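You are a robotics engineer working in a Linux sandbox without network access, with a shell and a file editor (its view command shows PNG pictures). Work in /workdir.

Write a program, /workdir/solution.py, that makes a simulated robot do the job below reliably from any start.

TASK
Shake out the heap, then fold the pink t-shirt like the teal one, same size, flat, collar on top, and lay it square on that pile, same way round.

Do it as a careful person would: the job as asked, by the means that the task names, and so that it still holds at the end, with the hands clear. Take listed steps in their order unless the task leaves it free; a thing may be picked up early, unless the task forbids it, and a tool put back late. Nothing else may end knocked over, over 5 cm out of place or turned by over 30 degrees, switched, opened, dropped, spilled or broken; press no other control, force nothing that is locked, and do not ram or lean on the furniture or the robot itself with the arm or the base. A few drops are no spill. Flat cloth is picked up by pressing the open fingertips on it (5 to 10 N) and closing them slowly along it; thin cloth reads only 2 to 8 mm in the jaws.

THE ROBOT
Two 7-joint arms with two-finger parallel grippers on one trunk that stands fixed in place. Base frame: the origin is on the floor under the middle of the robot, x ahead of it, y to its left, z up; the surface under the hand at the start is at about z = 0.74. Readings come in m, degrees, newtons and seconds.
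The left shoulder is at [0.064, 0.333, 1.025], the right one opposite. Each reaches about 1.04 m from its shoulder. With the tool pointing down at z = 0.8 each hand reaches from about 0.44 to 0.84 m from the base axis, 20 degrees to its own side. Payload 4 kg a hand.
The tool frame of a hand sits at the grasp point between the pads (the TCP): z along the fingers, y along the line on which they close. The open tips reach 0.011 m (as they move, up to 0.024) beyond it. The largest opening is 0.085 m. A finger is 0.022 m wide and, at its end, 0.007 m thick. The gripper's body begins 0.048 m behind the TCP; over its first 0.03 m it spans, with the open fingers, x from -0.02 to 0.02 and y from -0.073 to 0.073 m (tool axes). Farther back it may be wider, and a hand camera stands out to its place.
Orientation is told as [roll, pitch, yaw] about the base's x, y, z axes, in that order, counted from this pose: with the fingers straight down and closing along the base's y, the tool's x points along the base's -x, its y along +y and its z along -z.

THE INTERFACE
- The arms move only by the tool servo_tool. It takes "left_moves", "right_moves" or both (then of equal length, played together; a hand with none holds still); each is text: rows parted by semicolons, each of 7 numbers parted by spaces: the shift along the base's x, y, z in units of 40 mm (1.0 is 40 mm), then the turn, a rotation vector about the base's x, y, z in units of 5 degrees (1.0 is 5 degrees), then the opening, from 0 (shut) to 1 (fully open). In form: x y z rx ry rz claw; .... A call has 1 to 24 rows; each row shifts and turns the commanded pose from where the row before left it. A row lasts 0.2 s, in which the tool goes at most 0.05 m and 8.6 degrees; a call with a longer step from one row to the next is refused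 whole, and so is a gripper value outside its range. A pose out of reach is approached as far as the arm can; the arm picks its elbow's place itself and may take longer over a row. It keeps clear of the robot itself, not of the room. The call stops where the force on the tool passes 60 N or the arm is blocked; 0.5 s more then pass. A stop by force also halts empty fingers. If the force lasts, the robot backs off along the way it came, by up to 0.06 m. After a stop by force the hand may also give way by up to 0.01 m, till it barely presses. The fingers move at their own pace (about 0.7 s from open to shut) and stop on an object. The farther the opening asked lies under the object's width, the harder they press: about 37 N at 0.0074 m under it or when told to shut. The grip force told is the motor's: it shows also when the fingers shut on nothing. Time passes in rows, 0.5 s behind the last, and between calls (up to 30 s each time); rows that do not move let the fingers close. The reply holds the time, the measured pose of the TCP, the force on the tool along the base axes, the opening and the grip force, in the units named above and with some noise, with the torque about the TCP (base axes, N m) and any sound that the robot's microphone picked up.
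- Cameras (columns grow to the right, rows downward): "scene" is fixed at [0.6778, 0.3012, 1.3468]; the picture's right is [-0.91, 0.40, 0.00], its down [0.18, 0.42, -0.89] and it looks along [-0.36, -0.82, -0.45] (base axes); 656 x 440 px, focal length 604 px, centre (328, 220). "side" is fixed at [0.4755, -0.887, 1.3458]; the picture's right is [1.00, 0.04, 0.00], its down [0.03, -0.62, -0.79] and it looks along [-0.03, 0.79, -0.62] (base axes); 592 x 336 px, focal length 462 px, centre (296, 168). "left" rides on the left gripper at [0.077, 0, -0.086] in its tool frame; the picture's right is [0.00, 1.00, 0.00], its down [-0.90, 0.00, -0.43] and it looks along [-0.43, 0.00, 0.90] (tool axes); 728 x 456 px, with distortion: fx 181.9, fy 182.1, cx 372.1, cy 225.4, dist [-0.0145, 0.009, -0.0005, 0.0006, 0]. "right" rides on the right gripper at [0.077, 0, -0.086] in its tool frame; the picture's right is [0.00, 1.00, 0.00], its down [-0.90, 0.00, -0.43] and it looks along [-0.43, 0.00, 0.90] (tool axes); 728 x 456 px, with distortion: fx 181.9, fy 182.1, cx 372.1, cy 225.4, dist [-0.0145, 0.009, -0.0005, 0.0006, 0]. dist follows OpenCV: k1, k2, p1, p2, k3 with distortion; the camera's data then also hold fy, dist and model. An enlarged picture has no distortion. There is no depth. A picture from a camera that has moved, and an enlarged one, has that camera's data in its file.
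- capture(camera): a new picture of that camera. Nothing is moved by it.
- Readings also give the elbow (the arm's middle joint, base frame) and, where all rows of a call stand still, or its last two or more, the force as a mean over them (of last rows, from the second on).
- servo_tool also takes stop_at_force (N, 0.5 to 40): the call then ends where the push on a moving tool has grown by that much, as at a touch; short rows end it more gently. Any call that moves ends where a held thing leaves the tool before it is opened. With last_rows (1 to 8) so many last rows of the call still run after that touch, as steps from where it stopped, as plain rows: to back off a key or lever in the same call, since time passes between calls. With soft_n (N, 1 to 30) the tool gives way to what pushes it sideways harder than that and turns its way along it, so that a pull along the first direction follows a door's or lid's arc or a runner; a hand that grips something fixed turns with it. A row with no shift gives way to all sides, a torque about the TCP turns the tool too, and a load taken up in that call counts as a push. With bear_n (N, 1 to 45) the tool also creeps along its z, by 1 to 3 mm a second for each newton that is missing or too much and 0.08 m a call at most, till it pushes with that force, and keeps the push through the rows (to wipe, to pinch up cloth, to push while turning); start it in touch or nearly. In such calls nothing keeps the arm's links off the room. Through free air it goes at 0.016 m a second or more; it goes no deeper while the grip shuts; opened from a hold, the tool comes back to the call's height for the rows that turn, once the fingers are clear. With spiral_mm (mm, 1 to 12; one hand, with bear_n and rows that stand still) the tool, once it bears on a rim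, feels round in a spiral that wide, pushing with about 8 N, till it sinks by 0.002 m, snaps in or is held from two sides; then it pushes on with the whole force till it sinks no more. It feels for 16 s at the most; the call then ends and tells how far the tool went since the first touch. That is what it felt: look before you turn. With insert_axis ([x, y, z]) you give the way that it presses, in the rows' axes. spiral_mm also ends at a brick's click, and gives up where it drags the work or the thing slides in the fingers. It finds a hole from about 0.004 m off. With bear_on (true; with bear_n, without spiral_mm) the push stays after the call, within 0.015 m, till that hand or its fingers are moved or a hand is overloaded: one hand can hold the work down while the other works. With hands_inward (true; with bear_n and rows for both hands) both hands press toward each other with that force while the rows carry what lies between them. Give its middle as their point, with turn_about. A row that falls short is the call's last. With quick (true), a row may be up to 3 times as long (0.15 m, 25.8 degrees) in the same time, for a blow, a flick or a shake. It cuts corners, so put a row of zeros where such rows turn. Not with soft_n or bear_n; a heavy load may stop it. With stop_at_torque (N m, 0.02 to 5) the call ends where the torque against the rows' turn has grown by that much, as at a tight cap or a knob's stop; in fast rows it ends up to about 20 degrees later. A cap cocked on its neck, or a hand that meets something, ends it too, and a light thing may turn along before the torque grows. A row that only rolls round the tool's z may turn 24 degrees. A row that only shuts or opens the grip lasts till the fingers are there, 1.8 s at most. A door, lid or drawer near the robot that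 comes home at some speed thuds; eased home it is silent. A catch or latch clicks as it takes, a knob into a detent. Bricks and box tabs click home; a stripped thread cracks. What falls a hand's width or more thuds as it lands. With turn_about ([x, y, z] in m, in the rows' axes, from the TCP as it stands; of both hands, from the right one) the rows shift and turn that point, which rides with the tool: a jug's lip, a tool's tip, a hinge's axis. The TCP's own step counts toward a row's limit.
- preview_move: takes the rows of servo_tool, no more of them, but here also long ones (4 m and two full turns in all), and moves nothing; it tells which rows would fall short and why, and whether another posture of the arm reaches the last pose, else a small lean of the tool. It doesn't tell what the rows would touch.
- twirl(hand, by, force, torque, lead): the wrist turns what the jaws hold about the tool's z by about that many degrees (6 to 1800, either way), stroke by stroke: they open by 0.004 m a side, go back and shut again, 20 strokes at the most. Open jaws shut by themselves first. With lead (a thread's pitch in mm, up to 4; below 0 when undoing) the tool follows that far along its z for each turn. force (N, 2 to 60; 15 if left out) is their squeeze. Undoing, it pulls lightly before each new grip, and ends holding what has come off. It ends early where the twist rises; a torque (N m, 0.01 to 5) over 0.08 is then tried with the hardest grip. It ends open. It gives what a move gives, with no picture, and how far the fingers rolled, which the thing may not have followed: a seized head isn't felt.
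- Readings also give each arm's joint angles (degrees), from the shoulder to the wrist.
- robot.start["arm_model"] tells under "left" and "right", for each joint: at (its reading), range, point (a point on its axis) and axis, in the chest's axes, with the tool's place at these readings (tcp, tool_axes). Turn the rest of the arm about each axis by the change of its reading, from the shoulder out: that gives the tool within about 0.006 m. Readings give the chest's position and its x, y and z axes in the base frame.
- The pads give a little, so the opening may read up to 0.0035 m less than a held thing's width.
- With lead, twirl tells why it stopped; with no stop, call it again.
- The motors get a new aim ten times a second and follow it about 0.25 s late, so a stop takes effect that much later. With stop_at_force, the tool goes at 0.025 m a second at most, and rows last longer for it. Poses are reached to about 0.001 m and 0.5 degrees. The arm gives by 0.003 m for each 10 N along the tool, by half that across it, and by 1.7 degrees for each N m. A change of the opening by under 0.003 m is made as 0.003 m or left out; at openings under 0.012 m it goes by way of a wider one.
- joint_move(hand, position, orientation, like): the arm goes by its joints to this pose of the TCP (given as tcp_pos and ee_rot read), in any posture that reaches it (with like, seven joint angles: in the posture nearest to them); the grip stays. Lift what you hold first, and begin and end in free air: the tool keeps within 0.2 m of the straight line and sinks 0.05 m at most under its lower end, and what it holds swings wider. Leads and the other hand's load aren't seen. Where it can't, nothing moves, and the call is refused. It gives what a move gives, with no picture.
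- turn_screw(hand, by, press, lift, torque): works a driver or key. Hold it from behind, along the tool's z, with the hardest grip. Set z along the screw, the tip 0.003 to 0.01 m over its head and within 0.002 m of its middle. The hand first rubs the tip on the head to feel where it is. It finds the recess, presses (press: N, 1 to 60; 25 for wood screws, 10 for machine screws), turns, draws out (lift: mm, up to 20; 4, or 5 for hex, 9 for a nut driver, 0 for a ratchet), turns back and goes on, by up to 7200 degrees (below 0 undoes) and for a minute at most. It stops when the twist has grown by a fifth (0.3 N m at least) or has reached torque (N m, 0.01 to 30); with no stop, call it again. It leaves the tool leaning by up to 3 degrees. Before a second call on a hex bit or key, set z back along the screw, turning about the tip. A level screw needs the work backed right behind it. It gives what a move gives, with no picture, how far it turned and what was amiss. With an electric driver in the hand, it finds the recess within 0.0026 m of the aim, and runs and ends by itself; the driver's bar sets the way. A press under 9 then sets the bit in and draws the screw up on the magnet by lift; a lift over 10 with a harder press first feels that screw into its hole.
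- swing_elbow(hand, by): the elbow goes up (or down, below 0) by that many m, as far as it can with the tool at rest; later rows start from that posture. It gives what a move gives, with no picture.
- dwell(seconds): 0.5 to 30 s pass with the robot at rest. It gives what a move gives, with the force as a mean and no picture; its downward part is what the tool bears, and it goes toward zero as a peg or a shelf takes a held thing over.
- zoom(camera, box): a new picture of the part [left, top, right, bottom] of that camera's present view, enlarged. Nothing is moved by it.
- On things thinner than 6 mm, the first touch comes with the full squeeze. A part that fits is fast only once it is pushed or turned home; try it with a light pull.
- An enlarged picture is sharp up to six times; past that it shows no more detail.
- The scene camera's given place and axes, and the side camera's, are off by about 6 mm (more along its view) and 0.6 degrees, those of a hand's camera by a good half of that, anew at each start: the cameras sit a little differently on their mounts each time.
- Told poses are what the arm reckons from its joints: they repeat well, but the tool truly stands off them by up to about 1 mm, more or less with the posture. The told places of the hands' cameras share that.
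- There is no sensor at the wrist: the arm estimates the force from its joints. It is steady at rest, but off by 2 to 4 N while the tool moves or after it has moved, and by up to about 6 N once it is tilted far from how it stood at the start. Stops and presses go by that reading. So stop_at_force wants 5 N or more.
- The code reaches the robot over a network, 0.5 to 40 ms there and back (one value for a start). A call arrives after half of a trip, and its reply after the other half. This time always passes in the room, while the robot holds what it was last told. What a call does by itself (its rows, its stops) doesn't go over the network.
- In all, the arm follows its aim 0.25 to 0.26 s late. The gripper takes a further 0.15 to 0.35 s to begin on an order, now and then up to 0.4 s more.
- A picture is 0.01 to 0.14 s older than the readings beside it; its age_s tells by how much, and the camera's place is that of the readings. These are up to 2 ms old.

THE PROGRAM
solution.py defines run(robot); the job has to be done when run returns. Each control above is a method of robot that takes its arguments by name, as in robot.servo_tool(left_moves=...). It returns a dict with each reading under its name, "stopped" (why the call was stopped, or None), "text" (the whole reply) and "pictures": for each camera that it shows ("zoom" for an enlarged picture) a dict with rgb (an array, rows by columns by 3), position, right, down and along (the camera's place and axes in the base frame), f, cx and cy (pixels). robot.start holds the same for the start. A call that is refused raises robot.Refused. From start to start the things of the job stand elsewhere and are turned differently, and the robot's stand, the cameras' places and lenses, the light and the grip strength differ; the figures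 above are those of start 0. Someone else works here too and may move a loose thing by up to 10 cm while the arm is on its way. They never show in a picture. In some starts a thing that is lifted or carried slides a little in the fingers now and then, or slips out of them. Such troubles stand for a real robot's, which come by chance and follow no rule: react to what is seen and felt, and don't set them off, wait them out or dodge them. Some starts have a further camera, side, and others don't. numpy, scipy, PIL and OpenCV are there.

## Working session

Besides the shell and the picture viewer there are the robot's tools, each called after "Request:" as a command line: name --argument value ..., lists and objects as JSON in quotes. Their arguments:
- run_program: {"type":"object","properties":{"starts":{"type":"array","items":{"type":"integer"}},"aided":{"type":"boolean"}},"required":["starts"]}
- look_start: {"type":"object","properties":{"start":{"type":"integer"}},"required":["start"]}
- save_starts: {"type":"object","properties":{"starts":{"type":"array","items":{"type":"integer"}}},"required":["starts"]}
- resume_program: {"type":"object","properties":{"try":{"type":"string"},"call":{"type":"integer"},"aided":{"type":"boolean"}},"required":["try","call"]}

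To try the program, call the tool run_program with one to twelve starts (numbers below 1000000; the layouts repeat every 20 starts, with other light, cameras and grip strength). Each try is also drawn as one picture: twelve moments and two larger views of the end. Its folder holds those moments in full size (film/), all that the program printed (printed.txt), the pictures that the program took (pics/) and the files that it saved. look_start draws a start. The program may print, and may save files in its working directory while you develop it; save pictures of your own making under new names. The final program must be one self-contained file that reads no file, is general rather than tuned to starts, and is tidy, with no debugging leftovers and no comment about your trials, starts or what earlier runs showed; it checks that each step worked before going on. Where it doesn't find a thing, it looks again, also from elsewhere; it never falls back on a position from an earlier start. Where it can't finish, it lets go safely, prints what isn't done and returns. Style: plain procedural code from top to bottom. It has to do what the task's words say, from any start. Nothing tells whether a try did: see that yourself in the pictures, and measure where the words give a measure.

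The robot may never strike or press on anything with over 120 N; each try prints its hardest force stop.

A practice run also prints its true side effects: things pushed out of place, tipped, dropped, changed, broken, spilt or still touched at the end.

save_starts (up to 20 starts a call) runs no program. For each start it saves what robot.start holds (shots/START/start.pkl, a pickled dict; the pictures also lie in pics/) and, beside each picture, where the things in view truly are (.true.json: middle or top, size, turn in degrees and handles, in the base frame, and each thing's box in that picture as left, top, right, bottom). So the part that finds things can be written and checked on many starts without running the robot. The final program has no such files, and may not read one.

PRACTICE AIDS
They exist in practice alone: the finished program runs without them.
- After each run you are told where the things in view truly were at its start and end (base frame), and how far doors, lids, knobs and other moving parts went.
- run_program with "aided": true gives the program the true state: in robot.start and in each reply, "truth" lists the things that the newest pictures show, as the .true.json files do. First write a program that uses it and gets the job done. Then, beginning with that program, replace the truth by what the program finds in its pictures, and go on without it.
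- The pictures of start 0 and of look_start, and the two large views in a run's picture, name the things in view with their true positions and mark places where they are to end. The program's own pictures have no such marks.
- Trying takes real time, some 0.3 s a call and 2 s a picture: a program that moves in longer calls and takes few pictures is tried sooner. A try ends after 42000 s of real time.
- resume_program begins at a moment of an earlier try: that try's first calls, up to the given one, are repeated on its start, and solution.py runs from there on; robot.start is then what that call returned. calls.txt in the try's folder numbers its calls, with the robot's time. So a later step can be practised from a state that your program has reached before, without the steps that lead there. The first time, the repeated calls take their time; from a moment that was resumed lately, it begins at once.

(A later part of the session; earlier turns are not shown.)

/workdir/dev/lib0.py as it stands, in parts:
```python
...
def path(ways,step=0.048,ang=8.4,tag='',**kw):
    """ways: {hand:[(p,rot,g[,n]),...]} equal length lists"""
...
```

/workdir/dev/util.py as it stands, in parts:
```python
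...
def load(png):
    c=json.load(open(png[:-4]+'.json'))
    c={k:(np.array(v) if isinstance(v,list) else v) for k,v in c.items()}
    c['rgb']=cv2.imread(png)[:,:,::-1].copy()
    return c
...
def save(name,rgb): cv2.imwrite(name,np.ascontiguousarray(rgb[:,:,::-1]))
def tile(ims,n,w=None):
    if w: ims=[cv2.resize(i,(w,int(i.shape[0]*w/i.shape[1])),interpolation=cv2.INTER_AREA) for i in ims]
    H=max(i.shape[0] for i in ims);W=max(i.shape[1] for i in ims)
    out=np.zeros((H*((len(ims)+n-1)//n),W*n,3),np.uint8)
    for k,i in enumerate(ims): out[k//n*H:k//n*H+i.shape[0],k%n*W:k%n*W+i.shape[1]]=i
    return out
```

Request:
run_program --starts '[0,1,3,4]' --aided true

```text
start 0: the program ran to its end; ended at 19 s after 12 calls; force stops 0; side effects: hair tee is still touched; picture: runs/003_start0/film.png
truly, at the start (base frame, m): pink t-shirt middle [0.567, -0.441, 0.783], its own corners (two of the hem, then the upper outer ends) [[0.682, -0.456, 0.742], [0.623, -0.431, 0.741], [0.58, -0.311, 0.751], [0.625, -0.389, 0.741]], the middle of its top edge [0.498, -0.409, 0.763], 13% lying open; folded teal t-shirt middle [0.568, -0.032, 0.769], turned -89.0 degrees; folded grey t-shirt middle [0.585, -0.027, 0.749], turned -92.0 degrees
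truly, at the end (base frame, m): pink t-shirt middle [0.493, -0.498, 1.478], its own corners (two of the hem, then the upper outer ends) [[0.597, -0.484, 1.219], [0.512, -0.441, 1.238], [0.491, -0.469, 1.408], [0.565, -0.498, 1.568]], the middle of its top edge [0.451, -0.484, 1.478], 7% lying open
begin 05:20:33
[jmove] real 10 sim 4.2 (+4.2)  l:[0.45, 0.1006, 1.2505] [0.5, 70.0, 90.6] F[-1.6, -1.0, -2.5] w0.0851 g0.1
   q [-1.1, 12.3, 10.1, 92.5, -69.9, 95.4, 107.5]
[] real 5 sim 6.7 (+2.5)  r:[0.5659, -0.442, 0.9509] [0.0, 0.0, 0.0] F[-0.7, 0.1, -1.4] w0.0851 g0.1
[down] real 58 sim 8.0 (+1.3)  r:[0.5687, -0.4423, 0.7793] [-0.5, -0.3, -0.1] F[-1.4, 1.3, 8.8] w0.0865 g2.8
[close] real 331 sim 11.5 (+3.5)  r:[0.5711, -0.4444, 0.7875] [-0.9, -1.0, -0.4] F[-1.6, -3.0, 22.2] w0.014 g33.4
   truth {'own_corners': [[0.681, -0.456, 0.741], [0.624, -0.431, 0.741], [0.59, -0.32, 0.753], [0.625, -0.386, 0.741]], 'neck': [0.494, -0.408, 0.764], 'lies_open': 0.12, 'centre': [0.571, -0.442, 0.764]}
[lift] real 145 sim 13.9 (+2.4)  r:[0.4458, -0.4968, 1.588] [-2.1, -78.6, 3.0] F[1.8, 2.1, -1.4] w0.0129 g28.8
   truth {'own_corners': [[0.596, -0.5, 1.218], [0.518, -0.45, 1.236], [0.49, -0.475, 1.409], [0.566, -0.5, 1.57]], 'neck': [0.45, -0.486, 1.479], 'lies_open': 0.07, 'centre': [0.493, -0.502, 1.479]}
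[dwell] real 80 sim 15.4 (+1.5)  r:[0.4461, -0.4964, 1.5876] [-1.9, -78.7, 2.8] F[0.6, 2.0, -1.6] w0.0129 g29.0
   truth {'own_corners': [[0.599, -0.484, 1.219], [0.513, -0.441, 1.238], [0.492, -0.469, 1.408], [0.565, -0.498, 1.569]], 'neck': [0.451, -0.484, 1.478], 'lies_open': 0.07, 'centre': [0.494, -0.498, 1.478]}
[dwell] real 97 sim 17.9 (+2.5)  r:[0.4461, -0.4964, 1.5877] [-1.9, -78.7, 2.8] F[0.7, 2.1, -1.5] w0.0129 g28.4
   truth {'own_corners': [[0.597, -0.484, 1.219], [0.511, -0.441, 1.238], [0.491, -0.469, 1.408], [0.565, -0.498, 1.568]], 'neck': [0.451, -0.484, 1.478], 'lies_open': 0.07, 'centre': [0.493, -0.498, 1.478]}
[dwell] real 58 sim 19.4 (+1.5)  r:[0.446, -0.4964, 1.5877] [-1.9, -78.7, 2.8] F[0.5, 2.1, -1.6] w0.0129 g28.4
end 05:33:37

start 1: the program ran to its end; ended at 19 s after 12 calls; force stops 0; side effects: hair tee is still touched; picture: runs/003_start1/film.png
truly, at the start (base frame, m): pink t-shirt middle [0.562, -0.433, 0.781], its own corners (two of the hem, then the upper outer ends) [[0.425, -0.475, 0.742], [0.552, -0.418, 0.741], [0.535, -0.546, 0.743], [0.46, -0.408, 0.741]], the middle of its top edge [0.682, -0.362, 0.749], 13% lying open; folded teal t-shirt middle [0.497, -0.03, 0.769], turned -98.0 degrees; folded grey t-shirt middle [0.513, -0.03, 0.749], turned -101.0 degrees
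truly, at the end (base frame, m): pink t-shirt middle [0.502, -0.512, 1.522], its own corners (two of the hem, then the upper outer ends) [[0.516, -0.546, 1.402], [0.512, -0.512, 1.558], [0.489, -0.596, 1.444], [0.501, -0.428, 1.305]], the middle of its top edge [0.59, -0.475, 1.38], 8% lying open
begin 05:20:33
[jmove] real 9 sim 4.9 (+4.9)  l:[0.4498, 0.1001, 1.2501] [-0.4, 69.9, 89.6] F[-0.6, 1.3, -0.7] w0.0852 g0.1
   q [-4.9, 12.3, 5.2, 92.4, -69.0, 94.2, 107.4]
[] real 4 sim 6.8 (+1.9)  r:[0.5616, -0.4341, 0.9506] [0.0, -0.1, -0.1] F[-1.2, -0.3, -1.3] w0.0852 g0.1
[down] real 49 sim 8.1 (+1.3)  r:[0.5621, -0.4325, 0.7777] [0.1, -0.2, -0.1] F[-0.6, -0.2, 6.0] w0.0856 g1.2
[close] real 253 sim 10.9 (+2.8)  r:[0.5643, -0.4304, 0.7846] [0.6, -0.2, 0.2] F[-0.9, 2.7, 18.6] w0.0248 g26.0
   truth {'own_corners': [[0.42, -0.478, 0.742], [0.547, -0.426, 0.74], [0.534, -0.546, 0.745], [0.458, -0.407, 0.741]], 'neck': [0.69, -0.358, 0.75], 'lies_open': 0.13, 'centre': [0.564, -0.435, 0.764]}
[lift] real 153 sim 13.1 (+2.2)  r:[0.4471, -0.502, 1.59] [-0.2, -79.5, -0.1] F[1.5, 1.4, -3.8] w0.0184 g26.6
   truth {'own_corners': [[0.519, -0.549, 1.404], [0.511, -0.512, 1.558], [0.492, -0.595, 1.444], [0.509, -0.415, 1.307]], 'neck': [0.597, -0.478, 1.381], 'lies_open': 0.09, 'centre': [0.502, -0.512, 1.522]}
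[dwell] real 90 sim 14.6 (+1.5)  r:[0.4476, -0.5018, 1.5901] [-0.4, -79.5, -0.1] F[-0.8, 2.2, -4.4] w0.0184 g26.0
   truth {'own_corners': [[0.516, -0.546, 1.402], [0.512, -0.511, 1.558], [0.489, -0.596, 1.444], [0.497, -0.424, 1.306]], 'neck': [0.589, -0.474, 1.379], 'lies_open': 0.09, 'centre': [0.502, -0.512, 1.522]}
[dwell] real 121 sim 17.1 (+2.5)  r:[0.4476, -0.5018, 1.5902] [-0.4, -79.6, -0.1] F[-0.7, 2.2, -4.5] w0.0184 g26.0
   truth {'own_corners': [[0.516, -0.546, 1.402], [0.512, -0.512, 1.558], [0.489, -0.596, 1.444], [0.501, -0.428, 1.305]], 'neck': [0.59, -0.475, 1.38], 'lies_open': 0.08, 'centre': [0.502, -0.512, 1.522]}
[dwell] real 68 sim 18.7 (+1.6)  r:[0.4476, -0.5018, 1.5902] [-0.3, -79.6, -0.1] F[-0.8, 2.2, -4.4] w0.0184 g25.9
end 05:33:01

start 3: the program ran to its end; ended at 20 s after 12 calls; force stops 0; side effects: hair tee is still touched; picture: runs/003_start3/film.png
truly, at the start (base frame, m): pink t-shirt middle [0.547, -0.435, 0.783], its own corners (two of the hem, then the upper outer ends) [[0.511, -0.545, 0.742], [0.547, -0.492, 0.741], [0.673, -0.472, 0.751], [0.587, -0.501, 0.741]], the middle of its top edge [0.593, -0.373, 0.763], 13% lying open; folded teal t-shirt middle [0.526, -0.01, 0.769], turned -104.0 degrees; folded grey t-shirt middle [0.541, -0.004, 0.749], turned -107.0 degrees
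truly, at the end (base frame, m): pink t-shirt middle [0.497, -0.494, 1.541], its own corners (two of the hem, then the upper outer ends) [[0.601, -0.49, 1.251], [0.563, -0.466, 1.496], [0.584, -0.485, 1.54], [0.555, -0.528, 1.581]], the middle of its top edge [0.519, -0.46, 1.592], 8% lying open
begin 05:20:32
[jmove] real 9 sim 4.8 (+4.8)  l:[0.4499, 0.1007, 1.2503] [-0.2, 69.8, 89.6] F[5.5, 1.0, -0.7] w0.0852 g0.1
   q [-2.4, 12.3, 8.4, 92.4, -69.5, 95.1, 107.6]
[] real 5 sim 7.2 (+2.4)  r:[0.5468, -0.436, 0.9509] [0.0, 0.0, -0.1] F[-0.7, -0.1, -0.1] w0.0852 g0.2
[down] real 43 sim 8.6 (+1.4)  r:[0.5474, -0.4353, 0.7767] [-0.1, -0.1, -0.1] F[-0.1, -0.8, 6.3] w0.0852 g0.2
[close] real 207 sim 10.9 (+2.3)  r:[0.5492, -0.4357, 0.7824] [-0.1, -0.5, 0.0] F[-1.5, -0.5, 14.6] w0.0372 g18.6
   truth {'own_corners': [[0.512, -0.543, 0.742], [0.546, -0.482, 0.741], [0.693, -0.464, 0.751], [0.59, -0.494, 0.741]], 'neck': [0.595, -0.379, 0.756], 'lies_open': 0.12, 'centre': [0.553, -0.437, 0.767]}
[lift] real 251 sim 14.2 (+3.3)  r:[0.4483, -0.4985, 1.5898] [-0.2, -79.6, 0.2] F[-4.5, -0.5, 1.1] w0.0255 g20.9
   truth {'own_corners': [[0.602, -0.491, 1.251], [0.563, -0.467, 1.495], [0.583, -0.485, 1.539], [0.555, -0.528, 1.581]], 'neck': [0.519, -0.46, 1.592], 'lies_open': 0.08, 'centre': [0.497, -0.494, 1.541]}
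[dwell] real 96 sim 15.8 (+1.6)  r:[0.4485, -0.4984, 1.5901] [-0.2, -79.6, 0.2] F[-3.6, -0.7, 1.1] w0.0255 g21.8
   truth {'own_corners': [[0.6, -0.489, 1.25], [0.563, -0.466, 1.496], [0.584, -0.485, 1.54], [0.555, -0.528, 1.581]], 'neck': [0.519, -0.46, 1.592], 'lies_open': 0.08, 'centre': [0.497, -0.494, 1.541]}
[dwell] real 128 sim 18.3 (+2.5)  r:[0.4485, -0.4984, 1.5901] [-0.2, -79.6, 0.2] F[-3.7, -0.7, 1.1] w0.0255 g21.1
   truth {'own_corners': [[0.601, -0.49, 1.251], [0.563, -0.466, 1.496], [0.584, -0.485, 1.54], [0.555, -0.528, 1.581]], 'neck': [0.519, -0.46, 1.592], 'lies_open': 0.08, 'centre': [0.497, -0.494, 1.541]}
[dwell] real 72 sim 19.9 (+1.6)  r:[0.4485, -0.4984, 1.59] [-0.2, -79.6, 0.2] F[-3.7, -0.8, 1.1] w0.0255 g21.5
end 05:34:01

start 4: the program ran to its end; ended at 20 s after 12 calls; force stops 0; side effects: hair tee is still touched; picture: runs/003_start4/film.png
truly, at the start (base frame, m): pink t-shirt middle [0.563, -0.432, 0.781], its own corners (two of the hem, then the upper outer ends) [[0.469, -0.539, 0.742], [0.547, -0.424, 0.741], [0.6, -0.541, 0.743], [0.464, -0.464, 0.741]], the middle of its top edge [0.628, -0.308, 0.749], 13% lying open; folded teal t-shirt middle [0.497, -0.068, 0.769], turned -70.0 degrees; folded grey t-shirt middle [0.508, -0.062, 0.749], turned -73.0 degrees
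truly, at the end (base frame, m): pink t-shirt middle [0.5, -0.503, 1.503], its own corners (two of the hem, then the upper outer ends) [[0.555, -0.565, 1.404], [0.529, -0.487, 1.551], [0.586, -0.474, 1.404], [0.5, -0.568, 1.259]], the middle of its top edge [0.535, -0.469, 1.35], 9% lying open
begin 05:20:33
[jmove] real 10 sim 4.7 (+4.7)  l:[0.4501, 0.1007, 1.2503] [0.2, 70.2, 90.3] F[3.3, 1.5, -3.4] w0.0852 g0.2
   q [-4.0, 12.3, 6.5, 92.6, -69.5, 94.6, 107.5]
[] real 4 sim 7.2 (+2.5)  r:[0.5627, -0.4322, 0.9509] [0.0, -0.1, 0.0] F[0.0, 2.2, -0.2] w0.0852 g0.1
[down] real 50 sim 8.5 (+1.3)  r:[0.5642, -0.4328, 0.7779] [0.1, 0.1, 0.1] F[-1.6, 2.5, 7.7] w0.0855 g0.9
[close] real 324 sim 12.1 (+3.6)  r:[0.5664, -0.4321, 0.784] [0.0, -0.1, -0.2] F[1.5, 2.6, 17.9] w0.0164 g25.1
   truth {'own_corners': [[0.468, -0.542, 0.742], [0.541, -0.426, 0.74], [0.599, -0.542, 0.745], [0.462, -0.465, 0.741]], 'neck': [0.635, -0.305, 0.749], 'lies_open': 0.13, 'centre': [0.566, -0.435, 0.765]}
[lift] real 141 sim 14.5 (+2.4)  r:[0.4444, -0.5004, 1.5927] [-2.0, -79.9, 2.1] F[0.3, 0.9, -2.3] w0.014 g24.0
   truth {'own_corners': [[0.548, -0.563, 1.404], [0.527, -0.487, 1.554], [0.574, -0.471, 1.404], [0.485, -0.575, 1.262]], 'neck': [0.528, -0.466, 1.352], 'lies_open': 0.08, 'centre': [0.497, -0.503, 1.506]}
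[dwell] real 80 sim 16.1 (+1.6)  r:[0.4466, -0.5005, 1.5906] [-1.9, -79.6, 2.1] F[0.4, 1.5, -0.4] w0.014 g24.0
   truth {'own_corners': [[0.555, -0.565, 1.404], [0.529, -0.487, 1.551], [0.586, -0.475, 1.404], [0.498, -0.57, 1.26]], 'neck': [0.534, -0.47, 1.35], 'lies_open': 0.08, 'centre': [0.5, -0.504, 1.503]}
[dwell] real 110 sim 18.7 (+2.6)  r:[0.4466, -0.5005, 1.5907] [-1.9, -79.6, 2.1] F[0.4, 1.5, -0.4] w0.014 g23.6
   truth {'own_corners': [[0.555, -0.564, 1.404], [0.529, -0.487, 1.551], [0.586, -0.474, 1.404], [0.5, -0.568, 1.259]], 'neck': [0.535, -0.469, 1.35], 'lies_open': 0.09, 'centre': [0.5, -0.503, 1.503]}
[dwell] real 64 sim 20.2 (+1.5)  r:[0.4466, -0.5005, 1.5907] [-1.9, -79.6, 2.1] F[0.4, 1.6, -0.4] w0.014 g23.8
end 05:33:35
```

```bash
cd /workdir; ls runs/003_start0/pics; cd dev; python3 -c "
from util import *
ims=[]
for s in [0,1,3,4]:
    f=sorted(glob.glob(f'../runs/003_start{s}/pics/*.png'))[4:]
    ims+=[load(f[0])['rgb'],load(f[1])['rgb'],cv2.resize(load(f[3])['rgb'],(456,456))]
    print(load(f[3])['rgb'].shape)
save('../view/a.png',tile(ims,3))
a=cv2.imread('../view/a.png')[:,:-272]; cv2.imwrite('../view/a.png',cv2.resize(a,None,fx=0.75,fy=0.75,interpolation=cv2.INTER_AREA))"
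```

```text
000_left.json
000_left.png
000_right.json
000_right.png
000_scene.json
000_scene.png
000_side.json
000_side.png
006_right.json
006_right.png
009_left.json
009_left.png
011_zoom.json
011_zoom.png
013_zoom.json
013_zoom.png
(453, 728, 3)
(453, 728, 3)
(453, 728, 3)
(453, 728, 3)
```

View /workdir/view/a.png

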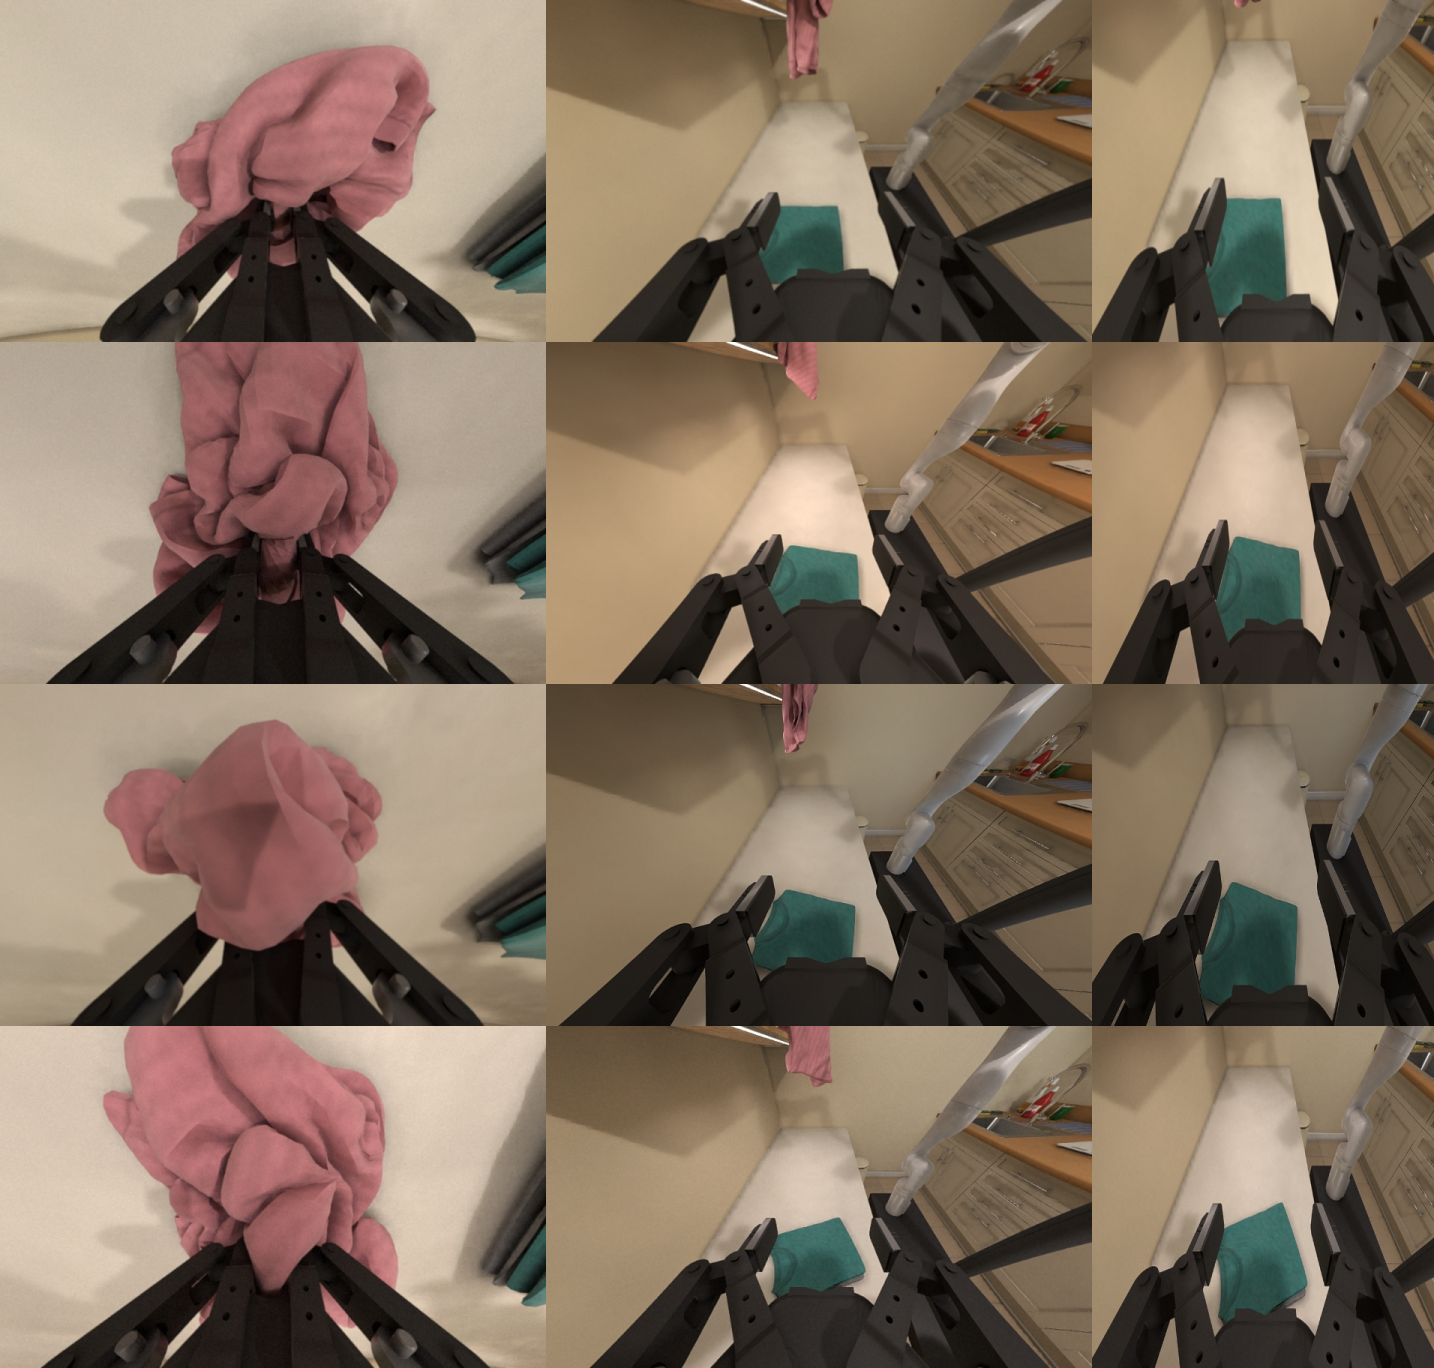

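```bash
cd /workdir; cat > dev/lib1.py <<'EOF'
import numpy as np, time, os, sys, cv2, json
from scipy.spatial.transform import Rotation as Rot
cv2.setNumThreads(1)
np.set_printoptions(precision=3,suppress=True,linewidth=200)
R0=np.diag([-1.,1.,-1.])
SH={'left':np.array([0.064,0.333,1.025]),'right':np.array([0.064,-0.333,1.025])}
S={'cmd':{},'grip':{'left':1,'right':1}}
def runid():
    return int(os.path.basename(os.getcwd()).split('start')[-1].split('_')[0])
def rot(az,tilt,roll=0):
    return Rot.from_euler('ZYZ',[az+180,tilt,roll],degrees=True)
def init(robot):
    S['robot']=robot; S['r']=dict(robot.start); S['t0']=time.time(); S['last']=time.time(); print('begin',time.strftime('%X'),os.getcwd())
def log(*a):
    print(*a,file=open('log.txt','a'))
def upd(r,tag='',show=('left','right')):
    t0=S['r'].get('time',0)
    S['r'].update(r); r=S['r']
    now=time.time()
    log(f"[{tag}] real {now-S['last']:.0f} sim {r['time']:.1f} (+{r['time']-t0:.1f})",r['stopped'] or '',*[f"\n     {h[0]}:{r[h+'_tcp_pos']} {r[h+'_ee_rot']} F{r[h+'_ft_force']} w{r[h+'_grip_width']} g{r[h+'_gripper_force']} q{np.round(r[h+'_joint angles']).astype(int).tolist()}" for h in show])
    S['last']=now
    return r
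def tcp(h): return np.array(S['r'][h+'_tcp_pos'])
def ori(h): return Rot.from_euler('xyz',S['r'][h+'_ee_rot'],degrees=True)
def width(h): return S['r'][h+'_grip_width']
def truth():
    t=S['r'].get('truth')
    if t is None: return None
    for x in (t['things'] if isinstance(t,dict) else t):
        if 'pink' in x['name']: S['tr']=x; return x
def W(p=None,az=None,tilt=None,roll=None,g=None,n=1):
    return dict(p=p,az=az,tilt=tilt,roll=roll,g=g,n=n)
def go(ways,step=0.048,tag='',**kw):
    """ways: {hand:[W,...]} equal length lists"""
    quick=step>0.05; ang=min(24,step*170)
    if quick: kw['quick']=True
    seq={h:[] for h in ways}
    cur={h:S['cmd'][h].copy() for h in ways}
    for i in range(len(next(iter(ways.values())))):
        n=1;nx={}
        for h,w in ways.items():
            w=w[i]; c=cur[h].copy()
            if w['p'] is not None: c[:3]=w['p']
            for k,key in ((3,'az'),(4,'tilt'),(5,'roll'),(6,'g')):
                if w[key] is not None: c[k]=w[key]
            nx[h]=c; d=c-cur[h]
            n=max(n,int(np.ceil(np.linalg.norm(d[:3])/step)),int(np.ceil(np.hypot(abs(d[3])+abs(d[5]),d[4])/ang)),w['n'])
        for h in ways:
            for k in range(1,n+1): seq[h].append(cur[h]+(nx[h]-cur[h])*k/n)
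            cur[h]=nx[h]
    N=len(next(iter(seq.values())))
    for i in range(0,N,24):
        args={}
        for h,v in seq.items():
            p,R=S['cmd'][h][:3],rot(*S['cmd'][h][3:6])
            if np.linalg.norm(tcp(h)-p)>0.012 or (ori(h)*R.inv()).magnitude()>0.06 or S.get('resync'): p,R=tcp(h),ori(h)
            rows=[]
            for c in v[i:i+24]:
                dp=c[:3]-p; dr=(rot(*c[3:6])*R.inv()).as_rotvec(degrees=True)
                lim=3 if quick else 1
                dp*=min(1,0.0498*lim/max(np.linalg.norm(dp),1e-9)); dr*=min(1,8.55*lim/max(np.linalg.norm(dr),1e-9))
                rows.append(' '.join(f'{x:.4f}' for x in [*(dp/0.04),*(dr/5),c[6]])); p=p+dp; R=Rot.from_rotvec(dr,degrees=True)*R
            args[h+'_moves']=';'.join(rows); S['cmd'][h]=c.copy()
        r=upd(S['robot'].servo_tool(**args,**kw),f'{tag} {len(rows)}r',list(ways))
        S['resync']=bool(r['stopped']) or 'bear_n' in kw
        for h in ways:
            e=np.linalg.norm(tcp(h)-S['cmd'][h][:3]); a=np.degrees((ori(h)*rot(*S['cmd'][h][3:6]).inv()).magnitude())
            if e>0.006 or a>2.5: log(f'     SHORT {h} {e:.3f} {a:.1f}', [l for l in r['text'].split('\n') if not l.startswith(('left_','right_','chest','time','left joints','right joints'))])
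            if S['resync']: S['cmd'][h][:3]=tcp(h)
        if r['stopped']: break
    return r
def jmove(h,p,az,tilt,roll=0,like=None):
    e=rot(az,tilt,roll).as_euler('xyz',degrees=True)
    r=upd(S['robot'].joint_move(hand=h,position=[float(v) for v in p],orientation=[float(v) for v in e],**({'like':[float(v) for v in like]} if like is not None else {})),'jmove',[h])
    S['cmd'][h]=np.array([*p,az,tilt,roll,S['cmd'][h][6] if h in S['cmd'] else 1],float)
    return r
def cap(c,box=None,tag=''):
    r=S['robot'].capture(camera=c) if box is None else S['robot'].zoom(camera=c,box=[int(v) for v in box])
    if 'truth' in r: S['r']['truth']=r['truth']
    t=truth()
    n=sorted(os.listdir('pics'))[-1]
    log('   pic',n,tag,{k:t[k] for k in('own_corners','neck','lies_open') if k in t} if t else '')
    return r['pictures'][c if box is None else 'zoom']
def dwell(s): return upd(S['robot'].dwell(seconds=s),'dwell')
def azim(h,p): return np.degrees(np.arctan2(p[1]-SH[h][1],p[0]-SH[h][0]))
def dirv(az,tilt):
    a,t=np.radians([az,tilt]); return np.array([np.cos(a)*np.sin(t),np.sin(a)*np.sin(t),-np.cos(t)])
def need_tilt(h,p,lo=0,rmax=0.70):
    az=azim(h,p)
    for t in range(int(lo),150):
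        if np.linalg.norm(np.array(p)-0.3095*dirv(az,t)-SH[h])<rmax: return t
    return 90
def A(h,p,lo=0,g=None,n=1,roll=None):
    return W(p,azim(h,p),need_tilt(h,p,lo),roll,g,n)
EOF
cat > solution.py <<'EOF'
import sys; sys.path.insert(0,'/workdir/dev')
from lib1 import *
def run(robot):
    init(robot); k=runid()
    jmove('left',[0.5,0.05,1.1],-35,30,like=[35,20,0,90,0,50,0])
    jmove('right',[0.5,-0.6,1.1],-30,30,like=[-30,20,0,90,0,50,0])
    if k==0:
        # fingertip geometry on the bare table
        h='right'
        for tilt,p in [(0,[0.45,-0.75]),(30,[0.5,-0.95]),(55,[0.7,-1.0])]:
            for g in [1,0.75,0.5,0.25,0.0]:
                go({h:[W([*p,0.80],azim(h,p),tilt,0,g)]},tag=f'over {tilt} {g}')
                dwell(0.6)
                go({h:[W([*p,0.772])]})
                go({h:[W([*p,0.73],n=16)]},stop_at_force=6,tag='touch')
                dwell(0.6)
                z=tcp(h)[2]
                if g in(1,0.5):
                    for dz in (0.002,0.004):
                        go({h:[W([*p,z-dz])]},tag='press')
            cap(h)
        go({h:[W([0.45,-0.75,0.85],-45,0,0,1)]})
        go({h:[W(g=0)]},tag='shut')
        go({h:[W(g=0.5)]},tag='open')
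        go({h:[W(g=0,n=4)]},tag='shut4')
        go({h:[W(g=1,n=4)]},tag='open4')
    if k==1:
        go({'left':[A('left',[0.56,-0.43,0.98],42)],'right':[W([0.45,-0.55,1.2],30,60)]},step=0.12,tag='above heap')
        go({'left':[A('left',[0.52,-0.2,1.3],70),A('left',[0.5,0.05,1.6],95)],'right':[W([0.45,-0.5,1.25],50,75),W([0.48,-0.3,1.25],70,90)]},step=0.12,tag='hold')
        cap('right')
        go({'right':[W([0.4,-0.05,1.15],42,90)]},step=0.12,tag='pre')
        cap('right')
        go({'right':[W([0.52,0.06,1.15],42,90)]},tag='grasp')
        go({'right':[W([0.5,-0.25,1.4],40,90)],'left':[W([0.5,0.05,1.4],-33,70)]},step=0.12,tag='level')
        go({'right':[W([0.47,-0.4,1.78],0,110)],'left':[W([0.52,0.05,1.1],-70,75)]},step=0.12,tag='lift')
        cap('left')
        go({'left':[W([0.38,-0.28,0.9],-62,75)]},step=0.12,tag='pre')
        cap('left')
        go({'left':[W([0.47,-0.42,0.88],-62,75)]},tag='grasp')
        go({'left':[W([0.5,0.0,1.4],-50,80)],'right':[W([0.5,-0.85,1.45],-30,80)]},step=0.12,tag='stretch')
        cap('left');cap('right')
        go({'left':[A('left',[0.62,-0.25,1.33],70)],'right':[A('right',[0.62,-1.12,1.33],70)]},step=0.12,tag='far')
        go({'left':[A('left',[0.25,-0.25,0.8],20)],'right':[A('right',[0.25,-1.12,0.8],20)]},step=0.048,tag='lay')
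        go({'left':[A('left',[0.4,-0.1,1.1],20)],'right':[A('right',[0.5,-0.7,1.3],20)]},step=0.12,tag='look')
        cap('right');cap('left')
        go({'right':[W([0.5,-0.65,1.2],0,10)]},step=0.12,tag='look')
        cap('right')
    print(open('log.txt').read())
EOF
```

```text
(no output)
```

Request:
run_program --starts '[0,1]'

```text
start 0: the program ran to its end; ended at 132 s after 97 calls; force stops 0; side effects: none; picture: runs/004_start0/film.png
truly, at the start (base frame, m): pink t-shirt middle [0.567, -0.441, 0.783], its own corners (two of the hem, then the upper outer ends) [[0.682, -0.456, 0.742], [0.623, -0.431, 0.741], [0.58, -0.311, 0.751], [0.625, -0.389, 0.741]], the middle of its top edge [0.498, -0.409, 0.763], 13% lying open; folded teal t-shirt middle [0.568, -0.032, 0.769], turned -89.0 degrees; folded grey t-shirt middle [0.585, -0.027, 0.749], turned -92.0 degrees
truly, at the end (base frame, m): pink t-shirt middle [0.567, -0.441, 0.783], its own corners (two of the hem, then the upper outer ends) [[0.682, -0.456, 0.742], [0.623, -0.431, 0.741], [0.58, -0.311, 0.751], [0.625, -0.389, 0.741]], the middle of its top edge [0.498, -0.409, 0.763], 13% lying open; folded teal t-shirt middle [0.568, -0.032, 0.769], turned -89.0 degrees; folded grey t-shirt middle [0.585, -0.027, 0.749], turned -92.0 degrees
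3]
     SHORT right 0.033 0.3 ["stopped in row 8 (right hand): the force on the tool changed by as much as was asked; the commanded pose now lies on the row's line, as far along as the tool got"]
[dwell] real 2 sim 114.8 (+1.1)  
     l:[0.5004, 0.0501, 1.1] [-0.1, 29.8, 144.8] F[1.2, 1.1, -0.2] w0.0851 g0.1 q[26, 9, -6, 95, -1, 47, 4] 
     r:[0.7002, -1.0005, 0.7626] [0.0, 55.3, 133.8] F[-0.6, 2.9, 0.0] w0.0207 g0.1 q[-47, 78, 0, 46, -3, 1, 3]
[over 55 0.0 1r] real 3 sim 116.0 (+1.2)  
     r:[0.7005, -0.9996, 0.7991] [0.3, 54.8, 133.6] F[-0.3, 1.7, -1.4] w0.0 g29.3 q[-46, 74, 2, 47, -4, 4, 2]
[dwell] real 2 sim 117.1 (+1.1)  
     l:[0.5004, 0.0501, 1.1] [-0.1, 29.8, 144.8] F[0.6, -0.1, 0.4] w0.0851 g0.1 q[26, 9, -6, 95, -1, 47, 4] 
     r:[0.7005, -0.9996, 0.7991] [0.3, 54.9, 133.6] F[-0.1, 1.8, -1.3] w0.0 g29.3 q[-46, 74, 2, 47, -4, 4, 2]
[ 1r] real 3 sim 118.7 (+1.6)  
     r:[0.6998, -0.9995, 0.7679] [0.3, 54.9, 133.6] F[0.3, 1.8, 0.3] w0.0 g29.4 q[-46, 77, 1, 46, -3, 2, 2]
[touch 16r] real 5 sim 120.6 (+1.9) stopped in row 7 (right hand): the force on the tool changed by as much as was asked; the commanded pose now lies on the row's line, as far along as the tool got 
     r:[0.7002, -0.9998, 0.7622] [0.4, 55.4, 133.6] F[-0.4, 1.3, 0.8] w0.0 g29.9 q[-46, 78, 1, 46, -4, 1, 2]
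     SHORT right 0.032 0.6 ["stopped in row 7 (right hand): the force on the tool changed by as much as was asked; the commanded pose now lies on the row's line, as far along as the tool got"]
[dwell] real 3 sim 121.7 (+1.1)  
     l:[0.5004, 0.0501, 1.1] [-0.1, 29.8, 144.8] F[1.4, -1.1, 0.6] w0.0851 g0.0 q[26, 9, -6, 95, -1, 47, 4] 
     r:[0.7003, -0.9998, 0.7623] [-0.1, 54.7, 133.2] F[-0.4, 1.6, 0.1] w0.0 g29.7 q[-46, 78, 1, 46, -3, 2, 2]
   pic 112_right.png  
[ 8r] real 7 sim 124.6 (+2.9)  
     r:[0.4503, -0.7499, 0.8524] [-0.1, 0.2, 134.9] F[-1.1, 1.6, 0.2] w0.0851 g0.1 q[-47, 46, 1, 74, -1, 60, 3]
[shut 1r] real 3 sim 126.1 (+1.5)  
     r:[0.4503, -0.75, 0.8524] [-0.1, 0.2, 134.9] F[-1.3, 1.5, 0.1] w0.0 g29.5 q[-47, 46, 1, 74, -1, 60, 3]
[open 1r] real 3 sim 127.7 (+1.6)  
     r:[0.4503, -0.75, 0.8524] [-0.1, 0.2, 134.9] F[-1.1, 1.5, 0.2] w0.0423 g0.1 q[-47, 46, 1, 74, -1, 60, 3]
[shut4 4r] real 4 sim 130.0 (+2.3)  
     r:[0.4503, -0.75, 0.8524] [-0.1, 0.2, 134.9] F[-1.1, 1.6, 0.3] w0.0 g29.2 q[-47, 46, 1, 74, -1, 60, 3]
[open4 4r] real 4 sim 132.3 (+2.3)  
     r:[0.4503, -0.75, 0.8524] [-0.1, 0.2, 134.9] F[-1.2, 1.6, 0.3] w0.0851 g0.1 q[-47, 46, 1, 74, -1, 60, 3]

start 1: the program ran to its end; ended at 45 s after 24 calls; force stops 0; side effects: none; picture: runs/004_start1/film.png
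truly, at the start (base frame, m): pink t-shirt middle [0.562, -0.433, 0.781], its own corners (two of the hem, then the upper outer ends) [[0.425, -0.475, 0.742], [0.552, -0.418, 0.741], [0.535, -0.546, 0.743], [0.46, -0.408, 0.741]], the middle of its top edge [0.682, -0.362, 0.749], 13% lying open; folded teal t-shirt middle [0.497, -0.03, 0.769], turned -98.0 degrees; folded grey t-shirt middle [0.513, -0.03, 0.749], turned -101.0 degrees
truly, at the end (base frame, m): pink t-shirt middle [0.562, -0.433, 0.781], its own corners (two of the hem, then the upper outer ends) [[0.425, -0.475, 0.742], [0.552, -0.418, 0.741], [0.535, -0.546, 0.743], [0.46, -0.408, 0.741]], the middle of its top edge [0.682, -0.362, 0.749], 13% lying open; folded teal t-shirt middle [0.497, -0.03, 0.769], turned -98.0 degrees; folded grey t-shirt middle [0.513, -0.03, 0.749], turned -101.0 degrees
5.2 ['left hand out of reach, approached as far as the arm can: row 1 (row 1: joint 1 at its end (1 is at the shoulder); short by 0.149 m and 4.0 degrees)']
     SHORT right 0.470 35.9 ['left hand out of reach, approached as far as the arm can: row 1 (row 1: joint 1 at its end (1 is at the shoulder); short by 0.149 m and 4.0 degrees)']
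   pic 021_left.png  
   pic 022_right.png  
[far 3r] real 8 sim 41.6 (+2.2)  
     l:[0.4342, -0.1672, 0.9858] [0.6, 75.1, 118.4] F[-1.4, 0.6, 0.1] w0.0852 g0.0 q[175, -78, 94, 130, -18, -60, 86] 
     r:[0.4924, -0.5969, 1.6414] [-120.9, 87.9, 32.6] F[0.1, 0.9, -1.9] w0.0852 g0.0 q[-69, -6, -22, 58, -33, 41, 21]
     SHORT left 0.400 16.6 ['left hand out of reach, approached as far as the arm can: row 1 (row 1: joint 1 at its end (1 is at the shoulder); short by 0.125 m and 13.0 degrees)']
     SHORT right 0.622 28.3 ['left hand out of reach, approached as far as the arm can: row 1 (row 1: joint 1 at its end (1 is at the shoulder); short by 0.125 m and 13.0 degrees)']
[lay 14r] real 4 sim 42.5 (+0.9)  
     l:[0.4356, -0.1673, 0.9872] [0.6, 75.1, 118.8] F[-1.4, 0.5, -0.4] w0.0852 g0.1 q[175, -78, 94, 130, -18, -61, 85] 
     r:[0.5003, -0.6388, 1.6138] [-59.5, 88.5, 85.5] F[-0.4, 0.5, -3.0] w0.0852 g0.1 q[-73, -5, -31, 60, -12, 35, 7]
     SHORT left 0.276 56.0 ['left hand out of reach, approached as far as the arm can: row 1 (row 1: joint 1 at its end (1 is at the shoulder); short by 0.048 m and 8.0 degrees)']
     SHORT right 0.978 77.4 ['left hand out of reach, approached as far as the arm can: row 1 (row 1: joint 1 at its end (1 is at the shoulder); short by 0.048 m and 8.0 degrees)']
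[look 6r] real 2 sim 43.4 (+0.9)  
     l:[0.4344, -0.167, 0.987] [0.5, 74.6, 118.8] F[-0.4, 1.6, -0.3] w0.0852 g0.1 q[175, -77, 94, 130, -19, -61, 85] 
     r:[0.4639, -0.7085, 1.4889] [-14.2, 66.0, 119.9] F[-0.8, 3.5, -1.5] w0.0852 g0.4 q[-73, 1, -32, 57, 5, 55, -10]
     SHORT left 0.136 55.3 ['left hand out of reach, approached as far as the arm can: row 1 (row 1: joint 1 at its end (1 is at the shoulder); short by 0.148 m and 25.0 degrees)']
     SHORT right 0.193 41.0 ['left hand out of reach, approached as far as the arm can: row 1 (row 1: joint 1 at its end (1 is at the shoulder); short by 0.148 m and 25.0 degrees)']
   pic 027_right.png  
   pic 028_left.png  
[look 3r] real 7 sim 44.8 (+1.4)  
     r:[0.5, -0.6492, 1.2004] [0.2, 9.8, 179.9] F[-1.6, 0.0, -0.8] w0.0852 g0.1 q[-54, 34, -42, 38, 20, 105, 26]
   pic 030_right.png
```

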